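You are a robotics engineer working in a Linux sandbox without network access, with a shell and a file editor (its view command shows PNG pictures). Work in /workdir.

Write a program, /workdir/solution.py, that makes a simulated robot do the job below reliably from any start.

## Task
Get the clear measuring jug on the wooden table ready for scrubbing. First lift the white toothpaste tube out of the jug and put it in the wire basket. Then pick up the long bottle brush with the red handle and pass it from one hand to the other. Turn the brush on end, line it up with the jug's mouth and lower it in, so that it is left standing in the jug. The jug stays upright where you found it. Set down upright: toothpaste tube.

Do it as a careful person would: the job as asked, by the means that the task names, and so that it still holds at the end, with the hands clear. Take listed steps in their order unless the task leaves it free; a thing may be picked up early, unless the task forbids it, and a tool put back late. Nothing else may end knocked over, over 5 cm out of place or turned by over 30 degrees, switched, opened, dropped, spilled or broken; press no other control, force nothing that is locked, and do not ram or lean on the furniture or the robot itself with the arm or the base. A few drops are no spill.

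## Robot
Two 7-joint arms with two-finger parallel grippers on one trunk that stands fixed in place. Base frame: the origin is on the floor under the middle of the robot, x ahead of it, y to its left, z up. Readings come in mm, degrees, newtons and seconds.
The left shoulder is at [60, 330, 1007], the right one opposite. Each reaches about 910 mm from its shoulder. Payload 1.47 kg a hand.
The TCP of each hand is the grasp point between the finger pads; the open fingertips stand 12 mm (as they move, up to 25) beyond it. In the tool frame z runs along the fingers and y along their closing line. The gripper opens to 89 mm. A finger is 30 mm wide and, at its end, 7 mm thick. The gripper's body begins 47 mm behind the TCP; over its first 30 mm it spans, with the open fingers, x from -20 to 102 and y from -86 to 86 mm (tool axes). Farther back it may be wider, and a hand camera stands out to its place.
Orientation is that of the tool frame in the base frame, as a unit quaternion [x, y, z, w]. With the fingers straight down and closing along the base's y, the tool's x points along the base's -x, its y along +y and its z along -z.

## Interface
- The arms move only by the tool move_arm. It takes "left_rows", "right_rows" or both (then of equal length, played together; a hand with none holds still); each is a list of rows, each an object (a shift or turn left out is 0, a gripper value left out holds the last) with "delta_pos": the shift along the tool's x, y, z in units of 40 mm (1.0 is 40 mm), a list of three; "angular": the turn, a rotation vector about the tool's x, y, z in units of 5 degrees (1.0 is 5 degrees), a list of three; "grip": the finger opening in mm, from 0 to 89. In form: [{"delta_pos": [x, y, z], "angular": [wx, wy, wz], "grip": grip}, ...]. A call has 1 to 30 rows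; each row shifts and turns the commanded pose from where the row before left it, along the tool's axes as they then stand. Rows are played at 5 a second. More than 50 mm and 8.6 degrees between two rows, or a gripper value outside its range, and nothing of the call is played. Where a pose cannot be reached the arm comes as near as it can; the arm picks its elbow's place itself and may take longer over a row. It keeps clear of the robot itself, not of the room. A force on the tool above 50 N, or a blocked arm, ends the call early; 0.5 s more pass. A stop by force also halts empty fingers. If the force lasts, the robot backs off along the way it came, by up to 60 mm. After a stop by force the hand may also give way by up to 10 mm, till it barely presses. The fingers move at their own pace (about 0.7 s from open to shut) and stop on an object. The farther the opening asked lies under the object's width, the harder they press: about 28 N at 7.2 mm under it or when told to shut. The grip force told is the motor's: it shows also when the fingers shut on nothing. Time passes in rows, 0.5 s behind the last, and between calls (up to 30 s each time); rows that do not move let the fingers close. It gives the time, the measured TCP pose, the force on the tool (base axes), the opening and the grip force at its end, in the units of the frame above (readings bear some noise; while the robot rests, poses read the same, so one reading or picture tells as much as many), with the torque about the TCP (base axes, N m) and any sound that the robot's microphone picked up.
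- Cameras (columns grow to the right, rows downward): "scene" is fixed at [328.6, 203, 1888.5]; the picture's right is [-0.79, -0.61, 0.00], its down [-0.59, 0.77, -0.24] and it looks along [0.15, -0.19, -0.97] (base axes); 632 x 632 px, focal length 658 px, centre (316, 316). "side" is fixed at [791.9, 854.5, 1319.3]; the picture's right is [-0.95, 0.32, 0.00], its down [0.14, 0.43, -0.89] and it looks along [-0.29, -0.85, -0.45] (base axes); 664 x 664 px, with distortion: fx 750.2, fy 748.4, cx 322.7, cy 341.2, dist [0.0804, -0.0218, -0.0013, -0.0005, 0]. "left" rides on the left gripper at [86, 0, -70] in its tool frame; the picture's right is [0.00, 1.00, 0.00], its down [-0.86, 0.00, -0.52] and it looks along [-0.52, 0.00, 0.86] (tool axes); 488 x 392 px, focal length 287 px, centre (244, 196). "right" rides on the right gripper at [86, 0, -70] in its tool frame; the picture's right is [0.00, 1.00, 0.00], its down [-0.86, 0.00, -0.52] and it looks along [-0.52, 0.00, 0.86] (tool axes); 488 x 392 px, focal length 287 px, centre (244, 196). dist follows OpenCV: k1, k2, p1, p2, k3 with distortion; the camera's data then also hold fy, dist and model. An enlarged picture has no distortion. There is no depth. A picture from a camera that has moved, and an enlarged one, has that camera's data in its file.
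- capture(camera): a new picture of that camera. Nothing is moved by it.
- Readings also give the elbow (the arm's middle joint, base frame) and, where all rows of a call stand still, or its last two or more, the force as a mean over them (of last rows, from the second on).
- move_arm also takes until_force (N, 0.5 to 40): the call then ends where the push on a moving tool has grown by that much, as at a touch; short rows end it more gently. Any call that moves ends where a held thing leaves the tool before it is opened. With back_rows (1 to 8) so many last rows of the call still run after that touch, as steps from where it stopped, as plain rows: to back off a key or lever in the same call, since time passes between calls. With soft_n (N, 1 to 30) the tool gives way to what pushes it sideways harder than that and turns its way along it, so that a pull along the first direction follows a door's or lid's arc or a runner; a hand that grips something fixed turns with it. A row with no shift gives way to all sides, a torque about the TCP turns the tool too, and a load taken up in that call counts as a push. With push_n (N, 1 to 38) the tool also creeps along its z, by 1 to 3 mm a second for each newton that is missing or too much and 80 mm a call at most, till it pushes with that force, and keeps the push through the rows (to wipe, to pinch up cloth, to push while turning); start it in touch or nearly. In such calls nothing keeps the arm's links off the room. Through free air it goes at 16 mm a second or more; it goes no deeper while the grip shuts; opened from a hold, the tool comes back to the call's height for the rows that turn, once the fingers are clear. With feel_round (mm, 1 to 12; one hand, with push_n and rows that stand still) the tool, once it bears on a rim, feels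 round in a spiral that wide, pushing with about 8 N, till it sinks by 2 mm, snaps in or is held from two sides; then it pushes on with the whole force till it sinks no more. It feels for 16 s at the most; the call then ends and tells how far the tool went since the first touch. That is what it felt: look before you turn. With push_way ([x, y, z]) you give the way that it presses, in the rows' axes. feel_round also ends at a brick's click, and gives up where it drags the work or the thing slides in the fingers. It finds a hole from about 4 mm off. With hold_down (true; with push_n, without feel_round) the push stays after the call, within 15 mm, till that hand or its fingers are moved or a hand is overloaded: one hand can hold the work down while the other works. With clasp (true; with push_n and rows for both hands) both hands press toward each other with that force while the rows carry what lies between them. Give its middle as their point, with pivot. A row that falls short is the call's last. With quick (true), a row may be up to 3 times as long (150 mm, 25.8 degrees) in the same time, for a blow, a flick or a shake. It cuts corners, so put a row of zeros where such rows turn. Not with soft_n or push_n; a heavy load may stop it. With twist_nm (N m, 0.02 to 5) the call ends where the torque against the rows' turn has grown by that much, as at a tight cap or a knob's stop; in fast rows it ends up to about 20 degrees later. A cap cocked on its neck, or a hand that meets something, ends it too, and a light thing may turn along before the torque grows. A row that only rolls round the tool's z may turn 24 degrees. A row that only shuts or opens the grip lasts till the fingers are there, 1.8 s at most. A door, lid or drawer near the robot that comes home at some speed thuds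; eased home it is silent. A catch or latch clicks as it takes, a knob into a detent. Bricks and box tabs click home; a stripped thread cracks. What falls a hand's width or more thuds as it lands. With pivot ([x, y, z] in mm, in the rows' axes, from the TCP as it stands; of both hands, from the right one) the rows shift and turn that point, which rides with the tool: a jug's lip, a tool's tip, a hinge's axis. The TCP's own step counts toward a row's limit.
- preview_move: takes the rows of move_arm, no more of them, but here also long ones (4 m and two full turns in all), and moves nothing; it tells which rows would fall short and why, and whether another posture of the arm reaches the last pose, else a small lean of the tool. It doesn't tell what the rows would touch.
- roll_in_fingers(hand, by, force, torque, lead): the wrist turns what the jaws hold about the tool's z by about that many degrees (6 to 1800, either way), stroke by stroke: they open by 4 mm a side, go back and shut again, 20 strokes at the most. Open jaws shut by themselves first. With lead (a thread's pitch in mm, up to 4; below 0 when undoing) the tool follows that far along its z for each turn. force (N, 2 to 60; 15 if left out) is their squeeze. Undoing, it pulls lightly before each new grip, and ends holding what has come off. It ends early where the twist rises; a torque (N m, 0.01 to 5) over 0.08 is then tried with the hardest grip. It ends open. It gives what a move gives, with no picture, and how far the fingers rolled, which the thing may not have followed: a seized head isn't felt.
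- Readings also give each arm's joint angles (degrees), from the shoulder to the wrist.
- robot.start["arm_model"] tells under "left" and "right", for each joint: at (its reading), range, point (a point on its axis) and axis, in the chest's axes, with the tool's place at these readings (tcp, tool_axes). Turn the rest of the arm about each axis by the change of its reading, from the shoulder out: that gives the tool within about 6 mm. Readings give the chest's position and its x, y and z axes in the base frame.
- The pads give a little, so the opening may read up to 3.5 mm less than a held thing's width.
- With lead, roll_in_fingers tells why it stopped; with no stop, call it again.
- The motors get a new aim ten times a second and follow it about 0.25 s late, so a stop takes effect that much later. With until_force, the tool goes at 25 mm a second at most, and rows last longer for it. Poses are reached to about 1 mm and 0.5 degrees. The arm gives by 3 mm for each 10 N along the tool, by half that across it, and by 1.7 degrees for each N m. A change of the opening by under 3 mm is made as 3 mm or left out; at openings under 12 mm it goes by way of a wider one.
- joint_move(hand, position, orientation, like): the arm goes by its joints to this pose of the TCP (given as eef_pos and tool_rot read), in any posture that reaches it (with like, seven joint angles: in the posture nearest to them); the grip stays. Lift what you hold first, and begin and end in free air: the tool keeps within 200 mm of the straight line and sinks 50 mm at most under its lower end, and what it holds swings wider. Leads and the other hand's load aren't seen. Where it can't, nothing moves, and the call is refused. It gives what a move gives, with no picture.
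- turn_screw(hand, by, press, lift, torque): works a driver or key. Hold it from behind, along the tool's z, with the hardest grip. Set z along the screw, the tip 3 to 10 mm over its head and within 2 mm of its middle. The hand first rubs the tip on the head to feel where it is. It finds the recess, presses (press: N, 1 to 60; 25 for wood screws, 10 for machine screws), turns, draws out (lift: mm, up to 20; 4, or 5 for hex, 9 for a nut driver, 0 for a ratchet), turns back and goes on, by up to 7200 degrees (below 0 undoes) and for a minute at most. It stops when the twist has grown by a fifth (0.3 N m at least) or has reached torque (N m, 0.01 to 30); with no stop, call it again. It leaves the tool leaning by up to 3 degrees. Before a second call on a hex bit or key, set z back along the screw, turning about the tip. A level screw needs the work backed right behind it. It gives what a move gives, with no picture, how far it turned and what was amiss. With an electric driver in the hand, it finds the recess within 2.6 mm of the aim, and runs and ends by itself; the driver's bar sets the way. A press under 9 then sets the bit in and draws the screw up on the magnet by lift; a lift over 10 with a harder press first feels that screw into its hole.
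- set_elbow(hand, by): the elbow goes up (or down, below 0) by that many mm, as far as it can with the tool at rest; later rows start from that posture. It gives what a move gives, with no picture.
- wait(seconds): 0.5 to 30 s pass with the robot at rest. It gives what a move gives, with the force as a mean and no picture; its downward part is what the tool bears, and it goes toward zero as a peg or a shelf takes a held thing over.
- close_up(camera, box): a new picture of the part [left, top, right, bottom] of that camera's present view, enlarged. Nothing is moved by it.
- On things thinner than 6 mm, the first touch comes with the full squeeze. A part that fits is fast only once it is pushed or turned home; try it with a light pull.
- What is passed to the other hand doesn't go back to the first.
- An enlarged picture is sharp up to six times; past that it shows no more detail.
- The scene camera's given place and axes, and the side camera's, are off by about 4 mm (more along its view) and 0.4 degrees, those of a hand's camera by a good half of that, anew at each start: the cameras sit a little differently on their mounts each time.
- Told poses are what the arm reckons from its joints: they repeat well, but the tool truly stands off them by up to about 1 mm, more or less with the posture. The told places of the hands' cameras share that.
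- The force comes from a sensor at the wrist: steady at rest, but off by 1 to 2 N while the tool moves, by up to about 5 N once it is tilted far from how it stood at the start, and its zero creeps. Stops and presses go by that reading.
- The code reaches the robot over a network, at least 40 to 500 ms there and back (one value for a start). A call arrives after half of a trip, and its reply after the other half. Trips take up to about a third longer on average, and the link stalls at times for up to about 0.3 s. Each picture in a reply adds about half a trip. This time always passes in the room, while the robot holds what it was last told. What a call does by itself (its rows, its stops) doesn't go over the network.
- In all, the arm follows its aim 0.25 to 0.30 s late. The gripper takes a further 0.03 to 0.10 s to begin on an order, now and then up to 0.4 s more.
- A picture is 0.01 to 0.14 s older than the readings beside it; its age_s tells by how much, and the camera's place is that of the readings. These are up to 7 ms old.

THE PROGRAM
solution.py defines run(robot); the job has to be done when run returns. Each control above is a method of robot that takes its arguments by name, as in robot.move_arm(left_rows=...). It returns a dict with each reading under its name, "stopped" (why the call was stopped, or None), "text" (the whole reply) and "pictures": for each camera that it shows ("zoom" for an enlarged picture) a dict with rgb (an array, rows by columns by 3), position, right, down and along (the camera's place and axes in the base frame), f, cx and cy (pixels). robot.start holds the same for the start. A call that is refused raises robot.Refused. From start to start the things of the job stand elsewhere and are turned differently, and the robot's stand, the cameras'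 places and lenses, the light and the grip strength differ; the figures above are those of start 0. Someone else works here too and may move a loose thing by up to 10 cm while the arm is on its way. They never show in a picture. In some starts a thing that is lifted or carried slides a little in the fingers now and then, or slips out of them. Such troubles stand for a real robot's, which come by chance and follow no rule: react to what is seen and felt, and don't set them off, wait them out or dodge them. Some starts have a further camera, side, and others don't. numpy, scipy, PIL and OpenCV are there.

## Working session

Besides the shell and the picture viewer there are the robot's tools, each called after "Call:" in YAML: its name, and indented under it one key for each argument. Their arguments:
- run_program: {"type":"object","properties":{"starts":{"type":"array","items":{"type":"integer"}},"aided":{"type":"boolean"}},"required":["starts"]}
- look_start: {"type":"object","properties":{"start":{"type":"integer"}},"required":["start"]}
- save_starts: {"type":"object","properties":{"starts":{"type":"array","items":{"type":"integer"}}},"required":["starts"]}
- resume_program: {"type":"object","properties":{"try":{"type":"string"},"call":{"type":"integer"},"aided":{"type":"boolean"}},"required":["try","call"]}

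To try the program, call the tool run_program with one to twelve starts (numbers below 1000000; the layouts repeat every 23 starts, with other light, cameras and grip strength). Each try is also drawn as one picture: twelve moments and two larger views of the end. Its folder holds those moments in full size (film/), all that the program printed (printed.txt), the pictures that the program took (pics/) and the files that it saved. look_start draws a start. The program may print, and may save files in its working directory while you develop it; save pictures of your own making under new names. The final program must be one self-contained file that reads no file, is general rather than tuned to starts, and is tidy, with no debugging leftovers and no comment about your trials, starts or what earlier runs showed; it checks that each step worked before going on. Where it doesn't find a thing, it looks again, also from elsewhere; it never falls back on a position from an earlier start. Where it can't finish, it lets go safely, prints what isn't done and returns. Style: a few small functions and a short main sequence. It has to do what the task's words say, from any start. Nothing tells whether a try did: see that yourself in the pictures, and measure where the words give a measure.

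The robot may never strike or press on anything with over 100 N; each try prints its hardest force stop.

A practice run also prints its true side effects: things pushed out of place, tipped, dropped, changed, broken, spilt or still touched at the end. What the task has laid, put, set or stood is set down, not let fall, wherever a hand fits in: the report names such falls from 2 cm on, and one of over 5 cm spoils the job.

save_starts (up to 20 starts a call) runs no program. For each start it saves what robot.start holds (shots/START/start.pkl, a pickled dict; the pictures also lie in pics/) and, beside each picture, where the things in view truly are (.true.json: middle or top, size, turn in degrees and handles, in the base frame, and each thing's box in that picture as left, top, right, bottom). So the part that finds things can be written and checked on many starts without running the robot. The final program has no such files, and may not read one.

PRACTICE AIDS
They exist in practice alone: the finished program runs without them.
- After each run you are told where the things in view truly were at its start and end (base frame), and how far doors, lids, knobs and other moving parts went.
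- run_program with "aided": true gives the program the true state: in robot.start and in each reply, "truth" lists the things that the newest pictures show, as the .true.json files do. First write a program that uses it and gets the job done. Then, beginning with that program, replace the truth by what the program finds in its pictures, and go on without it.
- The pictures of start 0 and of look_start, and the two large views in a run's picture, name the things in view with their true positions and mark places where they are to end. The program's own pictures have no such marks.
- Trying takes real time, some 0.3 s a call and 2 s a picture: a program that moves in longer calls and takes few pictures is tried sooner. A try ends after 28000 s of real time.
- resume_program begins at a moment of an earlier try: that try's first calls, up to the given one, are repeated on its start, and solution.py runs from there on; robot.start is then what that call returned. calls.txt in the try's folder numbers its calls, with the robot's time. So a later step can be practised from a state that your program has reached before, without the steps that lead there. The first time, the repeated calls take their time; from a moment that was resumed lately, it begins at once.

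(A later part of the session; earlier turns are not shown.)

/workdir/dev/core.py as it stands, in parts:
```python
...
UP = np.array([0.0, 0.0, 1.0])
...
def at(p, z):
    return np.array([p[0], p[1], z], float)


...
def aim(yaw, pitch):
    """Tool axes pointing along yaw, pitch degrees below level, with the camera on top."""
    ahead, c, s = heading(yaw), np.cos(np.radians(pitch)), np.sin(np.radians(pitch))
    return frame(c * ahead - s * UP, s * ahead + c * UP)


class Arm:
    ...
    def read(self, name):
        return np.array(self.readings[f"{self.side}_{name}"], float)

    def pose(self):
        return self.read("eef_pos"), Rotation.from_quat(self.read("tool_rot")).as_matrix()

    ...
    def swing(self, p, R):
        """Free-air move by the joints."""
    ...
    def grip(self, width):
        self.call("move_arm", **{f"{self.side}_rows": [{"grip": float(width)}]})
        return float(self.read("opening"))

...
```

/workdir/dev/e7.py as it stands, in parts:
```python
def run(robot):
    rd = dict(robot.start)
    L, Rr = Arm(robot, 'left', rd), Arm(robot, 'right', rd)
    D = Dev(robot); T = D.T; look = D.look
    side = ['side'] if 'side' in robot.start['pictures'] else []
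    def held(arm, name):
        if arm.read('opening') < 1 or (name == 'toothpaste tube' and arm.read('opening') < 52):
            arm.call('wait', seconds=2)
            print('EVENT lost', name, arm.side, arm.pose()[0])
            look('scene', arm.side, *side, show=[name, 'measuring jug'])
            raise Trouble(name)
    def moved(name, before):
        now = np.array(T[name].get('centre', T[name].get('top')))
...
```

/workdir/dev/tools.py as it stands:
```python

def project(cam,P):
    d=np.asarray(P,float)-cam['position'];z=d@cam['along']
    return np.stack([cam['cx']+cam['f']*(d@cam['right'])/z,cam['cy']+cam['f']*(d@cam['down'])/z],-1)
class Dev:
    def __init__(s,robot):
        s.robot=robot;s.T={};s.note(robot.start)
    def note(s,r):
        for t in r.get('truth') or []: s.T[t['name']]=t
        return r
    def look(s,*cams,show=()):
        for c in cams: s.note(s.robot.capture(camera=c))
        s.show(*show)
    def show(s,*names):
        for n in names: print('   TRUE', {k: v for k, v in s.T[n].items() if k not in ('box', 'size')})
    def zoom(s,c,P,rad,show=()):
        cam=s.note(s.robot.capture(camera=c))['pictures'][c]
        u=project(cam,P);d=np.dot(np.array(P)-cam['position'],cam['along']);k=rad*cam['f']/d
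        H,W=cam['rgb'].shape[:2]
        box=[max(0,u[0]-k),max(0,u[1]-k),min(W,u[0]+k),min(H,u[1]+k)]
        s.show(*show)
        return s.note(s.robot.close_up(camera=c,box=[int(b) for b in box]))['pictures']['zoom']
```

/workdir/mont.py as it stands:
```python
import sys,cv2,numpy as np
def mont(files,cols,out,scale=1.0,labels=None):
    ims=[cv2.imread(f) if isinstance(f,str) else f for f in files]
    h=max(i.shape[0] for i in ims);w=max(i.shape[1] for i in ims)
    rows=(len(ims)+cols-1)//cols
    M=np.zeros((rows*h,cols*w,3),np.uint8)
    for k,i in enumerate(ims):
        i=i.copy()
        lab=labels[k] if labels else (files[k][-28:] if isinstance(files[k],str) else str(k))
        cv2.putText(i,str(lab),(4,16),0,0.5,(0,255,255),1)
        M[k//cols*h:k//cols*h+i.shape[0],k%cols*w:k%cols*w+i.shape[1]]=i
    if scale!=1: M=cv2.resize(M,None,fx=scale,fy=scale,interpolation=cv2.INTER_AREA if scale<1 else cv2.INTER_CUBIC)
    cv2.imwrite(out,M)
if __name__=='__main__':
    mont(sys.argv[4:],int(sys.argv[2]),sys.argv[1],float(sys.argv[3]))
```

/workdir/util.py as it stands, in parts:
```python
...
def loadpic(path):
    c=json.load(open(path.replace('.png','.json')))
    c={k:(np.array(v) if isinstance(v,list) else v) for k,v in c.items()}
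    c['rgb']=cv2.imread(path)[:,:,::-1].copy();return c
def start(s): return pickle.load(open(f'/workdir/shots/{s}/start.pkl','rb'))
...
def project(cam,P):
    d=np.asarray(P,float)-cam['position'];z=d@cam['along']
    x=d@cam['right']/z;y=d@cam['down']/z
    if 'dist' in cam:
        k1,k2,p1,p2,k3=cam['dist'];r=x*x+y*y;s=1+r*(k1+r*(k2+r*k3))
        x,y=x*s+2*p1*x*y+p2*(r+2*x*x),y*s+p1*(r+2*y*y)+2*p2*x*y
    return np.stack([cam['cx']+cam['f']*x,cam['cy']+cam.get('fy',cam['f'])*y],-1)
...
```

View /workdir/runs/014_start4/film.png

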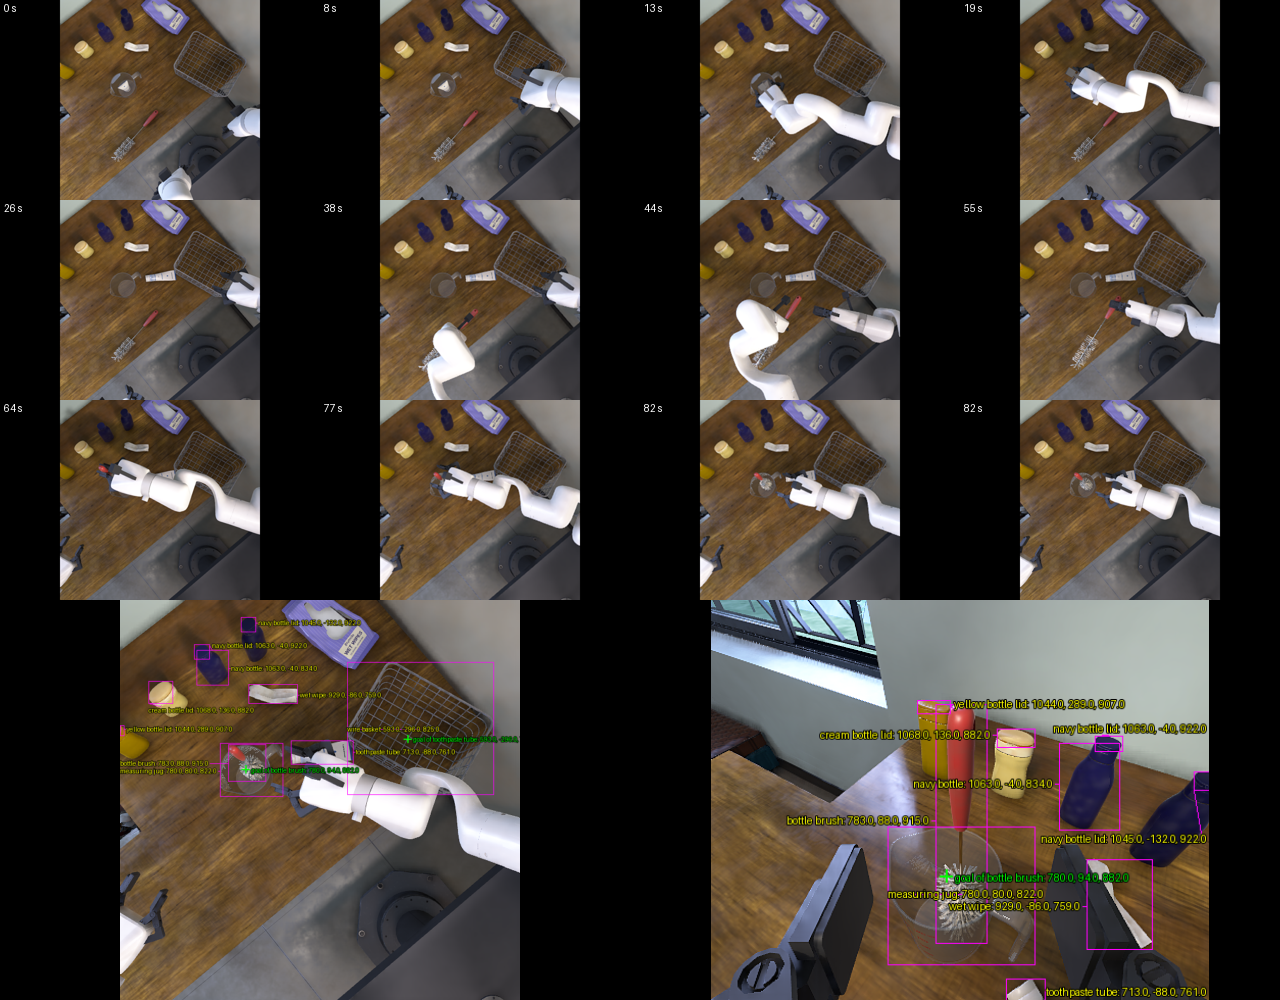

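```bash
cd /workdir && cat dev/e4.py; for d in runs/010_start1 runs/010_start16 runs/010_start8; do echo $d; grep -v '^\.$' $d/printed.txt | cut -c1-170 | head -24; done; grep -h -A1 -E "op 5[56]" runs/011_start*/printed.txt | grep -E "foot_top_z': \[(9[0-9][0-9])" | cut -c1-140
```

```text
def run(robot):
    global DEBUG
    DEBUG=False
    rd = dict(robot.start)
    L, Rr = Arm(robot, 'left', rd), Arm(robot, 'right', rd)
    D=Dev(robot)
    L.swing(np.array([400, 380, 1200.]), aim(0, 60))
    Rr.swing(np.array([540, -110, 1250.]), aim(25, 60))
    for off,pitch,z,w,wide in ((90,35,908,0,72),(180,30,906,0,40)):
        D.look('scene');t=D.T['toothpaste tube'];R=aim(t['yaw']+off,pitch);G=at(t['centre'],z)
        try:
            Rr.swing(at(G,990),R)
        except Exception as e:
            print('no',e);continue
        Rr.grip(wide)
        line=[]
        for k in range(6):
            R=aim(t['yaw']+off,pitch);G=at(t['centre'],z)
            Rr.line(G,R,step=10)
            o=Rr.grip(w)
            s=Rr.line(G+30*UP,R,step=15)
            D.look('right');t=D.T['toothpaste tube'];rise=t['foot_top_z'][0]-754
            line.append('%.1f>%.1f:%d'%(o,Rr.read('opening'),rise))
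            Rr.line(G+(31-rise)*UP,R,step=8)
            Rr.grip(wide)
        print('edges' if off==90 else 'faces',line)
        Rr.line(at(G,990),R)
runs/010_start1
edges ['55.1>55.1:29', '55.6>55.6:30', '55.1>55.1:30', '55.1>5.7:-1', '49.7>49.7:0', '49.7>49.7:0']
faces ['12.4>12.4:30', '12.4>12.4:29', '12.4>12.4:30', '11.9>11.9:29', '12.4>12.4:30', '12.4>12.4:32']
runs/010_start16
edges ['55.3>56.0:0', '55.6>55.6:30', '55.3>55.3:31', '55.3>55.3:29', '55.6>55.6:29', '55.3>55.3:31']
faces ['12.4>12.4:29', '12.4>6.5:0', '12.4>12.4:29', '12.4>12.4:30', '12.8>12.8:30', '12.8>12.8:31']
runs/010_start8
edges ['55.2>55.2:31', '55.2>55.2:31', '55.2>55.2:29', '55.6>55.6:29', '55.6>55.6:31', '55.6>55.6:29']
faces ['12.0>12.0:29', '12.0>12.0:29', '12.5>12.5:29', '12.0>12.0:30', '12.0>12.0:30', '12.0>12.0:28']
   TRUE {'name': 'toothpaste tube', 'centre': [729.0, 128.0, 1025.0], 'yaw': -67.0, 'tilt': 0, 'foot_top_z': [942.0, 1107.0]}
   TRUE {'name': 'toothpaste tube', 'centre': [525.0, -287.0, 1025.0], 'yaw': -85.0, 'tilt': 0, 'foot_top_z': [942.0, 1107.0]}
   TRUE {'name': 'toothpaste tube', 'centre': [681.0, -5.0, 1033.0], 'yaw': -71.0, 'tilt': 0, 'foot_top_z': [950.0, 1115.0]}
   TRUE {'name': 'toothpaste tube', 'centre': [588.0, -423.0, 1033.0], 'yaw': -100.0, 'tilt': 0, 'foot_top_z': [950.0, 1116.0]}
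   TRUE {'name': 'toothpaste tube', 'centre': [731.0, 119.0, 1032.0], 'yaw': -66.0, 'tilt': 0, 'foot_top_z': [950.0, 1115.0]}
   TRUE {'name': 'toothpaste tube', 'centre': [556.0, -218.0, 1032.0], 'yaw': -77.0, 'tilt': 1, 'foot_top_z': [949.0, 1114.0]}
   TRUE {'name': 'toothpaste tube', 'centre': [730.0, 133.0, 1031.0], 'yaw': -66.0, 'tilt': 1, 'foot_top_z': [948.0, 1114.0]}
   TRUE {'name': 'toothpaste tube', 'centre': [593.0, -211.0, 1031.0], 'yaw': -77.0, 'tilt': 1, 'foot_top_z': [948.0, 1114.0]}
   TRUE {'name': 'toothpaste tube', 'centre': [780.0, 93.0, 1028.0], 'yaw': -69.0, 'tilt': 0, 'foot_top_z': [945.0, 1110.0]}
   TRUE {'name': 'toothpaste tube', 'centre': [613.0, -295.0, 1027.0], 'yaw': -87.0, 'tilt': 0, 'foot_top_z': [944.0, 1110.0]}
   TRUE {'name': 'toothpaste tube', 'centre': [780.0, 96.0, 1031.0], 'yaw': -68.0, 'tilt': 0, 'foot_top_z': [948.0, 1114.0]}
   TRUE {'name': 'toothpaste tube', 'centre': [614.0, -286.0, 1031.0], 'yaw': -85.0, 'tilt': 0, 'foot_top_z': [949.0, 1114.0]}
```

```bash
cd /workdir && cat > dev/e8.py <<'E'
def run(robot):
    global DEBUG
    DEBUG=False
    rd = dict(robot.start)
    L, Rr = Arm(robot, 'left', rd), Arm(robot, 'right', rd)
    D=Dev(robot)
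    L.swing(np.array([400, 380, 1200.]), aim(0, 60))
    Rr.swing(np.array([540, -110, 1250.]), aim(25, 60))
    D.look('scene');t=D.T['toothpaste tube'];R=aim(0,35);G=at(t['centre'],900)
    Rr.swing(at(G,990),R); Rr.grip(72)
    def hang():
        D.look('right');t=D.T['toothpaste tube']
        return int(Rr.pose()[0][2]-t['foot_top_z'][0]-146)
    for k in range(8):
        D.look('right');t=D.T['toothpaste tube']
        if t['tilt']>6 or abs((t['yaw']+180)%180-90)>40: print('tilted',t);break
        R=aim((t['yaw']+180)%180-90,35);G=at(t['centre'],900)
        Rr.line(G,R,step=15)
        o=Rr.grip(50 if k%2==0 else 45)
        line=[]
        for dz in (20,50,100,150,150,150,100,150,100,50):
            s=Rr.line(G+dz*UP,R,step=12)
            h=hang();line.append(h)
            if Rr.read('opening')<52 or h>45: break
        print(k,'%.1f>%.1f'%(o,Rr.read('opening')),line,D.T['toothpaste tube']['tilt'])
        if Rr.read('opening')>52 and h<45: Rr.line(G+h*UP,R,step=8)
        Rr.grip(72)
        Rr.line(at(G,950),R)
E
cat dev/core.py dev/tools.py dev/e8.py > solution.py
```

```text
(no output)
```

Call:
run_program:
  starts: [0,2,4,16]
  aided: true

```text
start 0: the program ran to its end; ended at 172 s after 196 calls; force stops 0; side effects: toothpaste tube was let fall 3 cm into its place; picture: runs/015_start0/film.png
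truly, at the start (base frame, mm): toothpaste tube middle [730.0, 131.0, 836.0], turned -90.0 degrees; basket top [506.0, -288.0, 755.0], turned 84.0 degrees; bottle brush middle [576.0, 270.0, 782.0], turned 105.0 degrees; measuring jug middle [730.0, 116.0, 822.0], turned -90.0 degrees; wire basket middle [506.0, -288.0, 825.0], turned 84.0 degrees
truly, at the end (base frame, mm): toothpaste tube middle [725.0, 128.0, 836.0], turned -94.0 degrees; basket top [506.0, -288.0, 755.0], turned 84.0 degrees; bottle brush middle [576.0, 270.0, 782.0], turned 105.0 degrees; measuring jug middle [730.0, 116.0, 822.0], turned -90.0 degrees; cream bottle lid middle [1018.0, 173.0, 882.0], turned to -0.0 degrees (shut 0.0, open 150.0); navy bottle lid middle [1013.0, 34.0, 922.0], turned to -0.0 degrees (shut 0.0, open 150.0); cream bottle middle [1018.0, 173.0, 813.0], turned -87.0 degrees; navy bottle middle [1013.0, 34.0, 834.0], turned -98.0 degrees; navy bottle lid middle [995.0, -95.0, 922.0], turned to -0.0 degrees (shut 0.0, open 150.0); yellow bottle middle [994.0, 326.0, 827.0], turned -88.0 degrees; wet wipe middle [879.0, -136.0, 759.0], its own corners [[890.0, -117.0, 756.0], [925.0, -94.0, 753.0], [830.0, -183.0, 772.0], [838.0, -195.0, 750.0]], 27% lying open; navy bottle middle [995.0, -95.0, 834.0], turned -86.0 degrees
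truly, parts that move: navy bottle lid turns from 0 (shut) to 150 (open) degrees: -0 at the start, -0 to -0 on the way, -0 at the end; cream bottle lid turns from 0 (shut) to 150 (open) degrees: -0 at the start, -0 to -0 on the way, -0 at the end; navy bottle lid turns from 0 (shut) to 150 (open) degrees: -0 at the start, -0 to -0 on the way, -0 at the end; yellow bottle lid turns from 0 (shut) to 150 (open) degrees: -0 at the start, -0 to -0 on the way, -0 at the end
0 55.1>55.1 [5, 5, 5, 6, 5, 5, 4, 5, 5, 5] 0
1 55.1>55.1 [0, 0, 0, 0, 0, 1, 0, 0, 0, 0] 1
2 55.1>55.4 [0, 0, 6, 6, 6, 6, 6, 6, 6, 10] 0
3 55.1>55.1 [0, 0, 0, 0, 0, 0, -1, 0, 6, 7] 0
4 55.1>55.1 [0, 0, 0, 1, 0, 1, 1, 1, 1, 1] 0
5 55.1>55.1 [1, 0, 1, 0, 0, 0, 1, 1, 0, 1] 1
6 55.1>55.1 [1, 3, 3, 3, 3, 3, 3, 4, 4, 3] 0
7 55.1>44.9 [0, 50] 1

start 2: the program ran to its end; ended at 213 s after 196 calls; force stops 0; side effects: none; picture: runs/015_start2/film.png
truly, at the start (base frame, mm): toothpaste tube middle [730.0, 119.0, 836.0], turned -90.0 degrees; basket top [536.0, -222.0, 755.0], turned -171.0 degrees; bottle brush middle [514.0, 156.0, 782.0], turned 82.0 degrees; measuring jug middle [730.0, 104.0, 822.0], turned -90.0 degrees; wire basket middle [536.0, -222.0, 825.0], turned -171.0 degrees
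truly, at the end (base frame, mm): toothpaste tube middle [728.0, 114.0, 836.0], turned -95.0 degrees; basket top [536.0, -222.0, 755.0], turned -171.0 degrees; bottle brush middle [514.0, 156.0, 782.0], turned 82.0 degrees; measuring jug middle [730.0, 104.0, 822.0], turned -90.0 degrees; navy bottle lid middle [1013.0, 22.0, 922.0], turned to -0.0 degrees (shut 0.0, open 150.0); cream bottle lid middle [1018.0, 161.0, 882.0], turned to -0.0 degrees (shut 0.0, open 150.0); navy bottle middle [1013.0, 22.0, 834.0], turned -98.0 degrees; cream bottle middle [1018.0, 161.0, 813.0], turned -87.0 degrees; yellow bottle lid middle [994.0, 314.0, 907.0], turned to -0.0 degrees (shut 0.0, open 150.0); navy bottle lid middle [995.0, -107.0, 922.0], turned to -0.0 degrees (shut 0.0, open 150.0); wet wipe middle [878.0, -136.0, 759.0], its own corners [[890.0, -117.0, 756.0], [925.0, -95.0, 753.0], [830.0, -183.0, 772.0], [838.0, -195.0, 750.0]], 27% lying open; yellow bottle middle [994.0, 314.0, 827.0], turned -88.0 degrees; navy bottle middle [995.0, -107.0, 834.0], turned -86.0 degrees; wire basket middle [536.0, -222.0, 825.0], turned -171.0 degrees
truly, parts that move: navy bottle lid turns from 0 (shut) to 150 (open) degrees: -0 at the start, -0 to -0 on the way, -0 at the end; cream bottle lid turns from 0 (shut) to 150 (open) degrees: -0 at the start, -0 to -0 on the way, -0 at the end; yellow bottle lid turns from 0 (shut) to 150 (open) degrees: -0 at the start, -0 to -0 on the way, -0 at the end; navy bottle lid turns from 0 (shut) to 150 (open) degrees: -0 at the start, -0 to -0 on the way, -0 at the end
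0 55.2>55.6 [0, 0, -1, 0, 0, -1, 4, 3, 11, 11] 1
1 55.2>44.8 [0, 50] 0
2 55.2>55.2 [0, 0, 0, 0, 0, 0, 0, 0, 0, 0] 0
3 55.2>55.6 [0, 3, 2, 2, 9, 9, 9, 16, 16, 17] 0
4 55.2>55.2 [0, 0, 0, 0, 0, 1, 0, 1, 1, 1] 1
5 55.2>55.2 [0, 0, 0, 3, 4, 3, 4, 4, 4, 3] 0
6 55.2>55.2 [0, 0, 0, 1, 0, 0, 0, 0, 0, 0] 0
7 55.2>55.2 [0, 0, 0, 0, 0, 0, 0, 0, 0, -1] 0

start 4: the program ran to its end; ended at 176 s after 196 calls; force stops 0; side effects: none; picture: runs/015_start4/film.png
truly, at the start (base frame, mm): toothpaste tube middle [780.0, 93.0, 836.0], turned -90.0 degrees; basket top [593.0, -296.0, 755.0], turned -160.0 degrees; bottle brush middle [557.0, 207.0, 782.0], turned 100.0 degrees; measuring jug middle [780.0, 78.0, 822.0], turned -90.0 degrees; wire basket middle [593.0, -296.0, 825.0], turned -160.0 degrees
truly, at the end (base frame, mm): toothpaste tube middle [778.0, 97.0, 836.0], turned -94.0 degrees; basket top [593.0, -296.0, 755.0], turned -160.0 degrees; bottle brush middle [557.0, 207.0, 782.0], turned 100.0 degrees; measuring jug middle [780.0, 78.0, 822.0], turned -90.0 degrees; cream bottle lid middle [1068.0, 136.0, 882.0], turned to -0.0 degrees (shut 0.0, open 150.0); wet wipe middle [929.0, -86.0, 759.0], its own corners [[940.0, -67.0, 756.0], [975.0, -44.0, 753.0], [880.0, -133.0, 772.0], [888.0, -145.0, 750.0]], 27% lying open; navy bottle lid middle [1063.0, -4.0, 922.0], turned to -0.0 degrees (shut 0.0, open 150.0); cream bottle middle [1068.0, 136.0, 813.0], turned -87.0 degrees; navy bottle middle [1063.0, -4.0, 834.0], turned -98.0 degrees; yellow bottle lid middle [1044.0, 289.0, 907.0], turned to -0.0 degrees (shut 0.0, open 150.0); yellow bottle middle [1044.0, 289.0, 827.0], turned -88.0 degrees; navy bottle lid middle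 [1045.0, -132.0, 922.0], turned to -0.0 degrees (shut 0.0, open 150.0); navy bottle middle [1045.0, -132.0, 834.0], turned -86.0 degrees
truly, parts that move: navy bottle lid turns from 0 (shut) to 150 (open) degrees: -0 at the start, -0 to -0 on the way, -0 at the end; cream bottle lid turns from 0 (shut) to 150 (open) degrees: -0 at the start, -0 to -0 on the way, -0 at the end; yellow bottle lid turns from 0 (shut) to 150 (open) degrees: -0 at the start, -0 to -0 on the way, -0 at the end; navy bottle lid turns from 0 (shut) to 150 (open) degrees: -0 at the start, -0 to -0 on the way, -0 at the end
0 55.3>55.3 [0, 0, 0, 2, 5, 5, 5, 4, 6, 5] 0
1 55.3>55.3 [0, 0, 1, 1, 0, 0, 0, 0, 0, 0] 1
2 55.3>55.3 [0, 0, -1, 0, 0, 0, 0, 0, 4, 4] 0
3 55.3>55.3 [0, 2, 1, 1, 0, 0, 8, 7, 6, 7] 0
4 55.3>55.3 [-1, -1, 0, 0, 0, 0, 3, 4, 3, 3] 0
5 55.3>44.8 [21, 48] 0
6 55.3>55.3 [0, 0, 8, 7, 7, 7, 6, 7, 7, 7] 0
7 55.3>55.3 [0, 0, 0, 1, 0, 0, 0, 0, 0, 3] 0

start 16: the program ran to its end; ended at 189 s after 196 calls; force stops 0; side effects: none; picture: runs/015_start16/film.png
truly, at the start (base frame, mm): toothpaste tube middle [730.0, 32.0, 836.0], turned -90.0 degrees; basket top [601.0, -350.0, 755.0], turned 179.0 degrees; bottle brush middle [622.0, 354.0, 782.0], turned 81.0 degrees; measuring jug middle [730.0, 17.0, 822.0], turned -90.0 degrees; wire basket middle [601.0, -350.0, 825.0], turned 179.0 degrees
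truly, at the end (base frame, mm): toothpaste tube middle [737.0, 36.0, 836.0], turned -89.0 degrees; basket top [601.0, -350.0, 755.0], turned 179.0 degrees; bottle brush middle [622.0, 354.0, 782.0], turned 81.0 degrees; measuring jug middle [730.0, 17.0, 822.0], turned -90.0 degrees; wet wipe middle [879.0, -86.0, 759.0], its own corners [[890.0, -67.0, 756.0], [925.0, -45.0, 753.0], [830.0, -133.0, 772.0], [838.0, -145.0, 750.0]], 27% lying open; cream bottle lid middle [1018.0, 74.0, 882.0], turned to -0.0 degrees (shut 0.0, open 150.0); navy bottle lid middle [1013.0, -65.0, 922.0], turned to -0.0 degrees (shut 0.0, open 150.0); cream bottle middle [1018.0, 74.0, 813.0], turned -87.0 degrees; navy bottle middle [1013.0, -65.0, 834.0], turned -98.0 degrees; yellow bottle lid middle [994.0, 227.0, 907.0], turned to -0.0 degrees (shut 0.0, open 150.0); yellow bottle middle [994.0, 227.0, 827.0], turned -88.0 degrees; navy bottle lid middle [994.0, -194.0, 922.0], turned to -0.0 degrees (shut 0.0, open 150.0); navy bottle middle [995.0, -194.0, 834.0], turned -86.0 degrees; wire basket middle [601.0, -350.0, 825.0], turned 179.0 degrees; wet wipes pack middle [926.0, -329.0, 768.0]; fresh wet wipe middle [932.0, -333.0, 775.0], its own corners [[862.0, -383.0, 766.0], [862.0, -383.0, 767.0], [1017.0, -351.0, 776.0], [1017.0, -351.0, 776.0]], 54% lying open
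truly, parts that move: navy bottle lid turns from 0 (shut) to 150 (open) degrees: -0 at the start, -0 to -0 on the way, -0 at the end; cream bottle lid turns from 0 (shut) to 150 (open) degrees: -0 at the start, -0 to -0 on the way, -0 at the end; yellow bottle lid turns from 0 (shut) to 150 (open) degrees: -0 at the start, -0 to -0 on the way, -0 at the end; navy bottle lid turns from 0 (shut) to 150 (open) degrees: -0 at the start, -0 to -0 on the way, -0 at the end
0 55.3>55.3 [0, 0, 0, 5, 6, 5, 6, 5, 5, 6] 0
1 55.3>55.3 [0, 0, 0, 0, 0, 0, 0, 0, 0, 0] 0
2 55.3>55.3 [0, 0, 0, 0, 0, 0, 5, 4, 5, 4] 0
3 55.3>44.8 [0, 52] 6
4 55.3>55.3 [0, -1, 0, 4, 4, 4, 4, 5, 4, 4] 0
5 55.3>55.3 [0, 0, 0, 1, 1, 0, 1, 6, 6, 7] 0
6 55.3>55.3 [0, 3, 3, 4, 3, 3, 4, 4, 3, 3] 0
7 55.3>55.3 [1, 0, 0, 0, 0, 0, 0, 0, 0, 0] 0
```

```bash
cd /workdir && P=runs/014_start4/pics && ls $P/*.png | xargs -n1 basename | tr '\n' ' '; python3 - <<'E'
import glob
from mont import mont
f=sorted(glob.glob('runs/014_start4/pics/*.png'))
f=[x for x in f if ('left' in x or 'right' in x) and int(x.split('/')[-1][:3])>4]
print(len(f))
keep=[f[i] for i in (0,1,2,7,8,9,10,13,14,15,16,19) if i<len(f)]
mont(keep,4,'v/a.png',0.85)
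E
```

```text
000_left.png 000_right.png 000_scene.png 000_side.png 004_right.png 005_scene.png 008_right.png 011_right.png 016_right.png 017_scene.png 020_scene.png 021_right.png 022_side.png 024_left.png 025_scene.png 028_left.png 036_left.png 041_left.png 042_right.png 047_right.png 048_side.png 053_left.png 054_right.png 060_left.png 061_scene.png 062_right.png 067_left.png 071_left.png 074_left.png 076_scene.png 077_right.png 18
```

View /workdir/v/a.png

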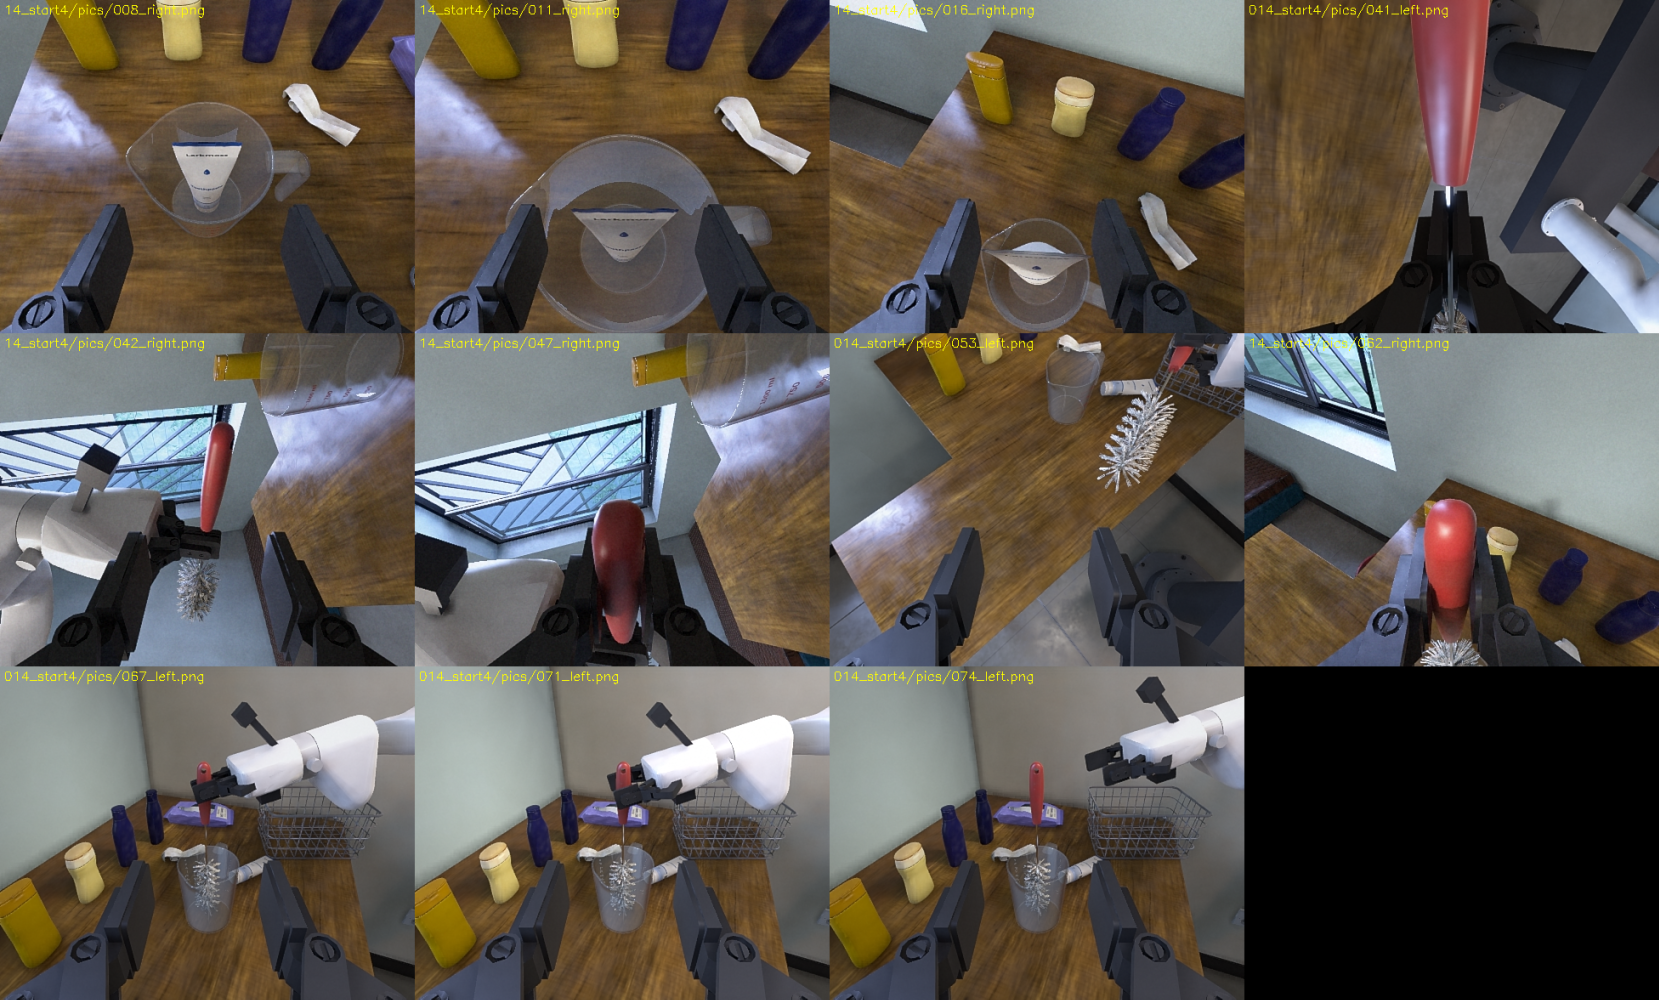

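```bash
cd /workdir && python3 - <<'E'
from util import *
def rect(cam,o,ex,ey,xs,ys,res):
    X,Y=np.meshgrid(np.arange(*xs,res),np.arange(ys[1],ys[0],-res))
    u=project(cam,o+X[...,None]*ex+Y[...,None]*ey).astype(np.float32)-0.5
    im=cv2.remap(cam['rgb'],u[...,0],u[...,1],cv2.INTER_CUBIC)[:,:,::-1].copy()
    for x in range(int(np.ceil(xs[0]/20))*20,xs[1],20):
        cv2.line(im,(int((x-xs[0])/res),0),(int((x-xs[0])/res),10),(0,255,0));cv2.putText(im,str(x),(int((x-xs[0])/res)-8,22),0,0.35,(0,255,0))
    for y in range(int(np.ceil(ys[0]/20))*20,ys[1],20):
        cv2.line(im,(0,int((ys[1]-y)/res)),(10,int((ys[1]-y)/res)),(0,255,0));cv2.putText(im,str(y),(12,int((ys[1]-y)/res)+4),0,0.35,(0,255,0))
    return im
P='runs/014_start4/pics/'
c=loadpic(P+'008_right.png')
a=rect(c,np.array([780,93,754.]),np.array([0,-1,0]),np.array([0,0,1]),(-80,80),(-20,190),1/3)
c=loadpic(P+'074_left.png');w=np.cross(c['position']-[785,84,900],[0,0,1]);w/=np.linalg.norm(w)
b=rect(c,np.array([786,82,754.]),-w,np.array([0,0,1]),(-80,80),(-20,350),0.585)
c=loadpic(P+'028_left.png');d=np.array([-17,111,0.]);d/=np.linalg.norm(d);n=np.cross([0,0,1],d);d=d*np.cos(.08)+np.array([0,0,np.sin(.08)])
e=rect(c,np.array([574,96,763.]),n,d,(-60,60),(-80,290),0.585)
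c=loadpic('start0/pics/000_side.png');c=start(0)['pictures']['side'];c={k:np.array(v) if isinstance(v,list) else v for k,v in c.items()}
w=np.cross(c['position']-[730,131,900],[0,0,1]);w/=np.linalg.norm(w)
f=rect(c,np.array([730,131,754.]),-w,np.array([0,0,1]),(-80,80),(-20,190),1/3)
h=min(x.shape[0] for x in (a,b,e,f))
cv2.imwrite('v/a.png',np.hstack([x[:h] for x in (a,b,e,f)]))
E
```

```text
(no output)
```

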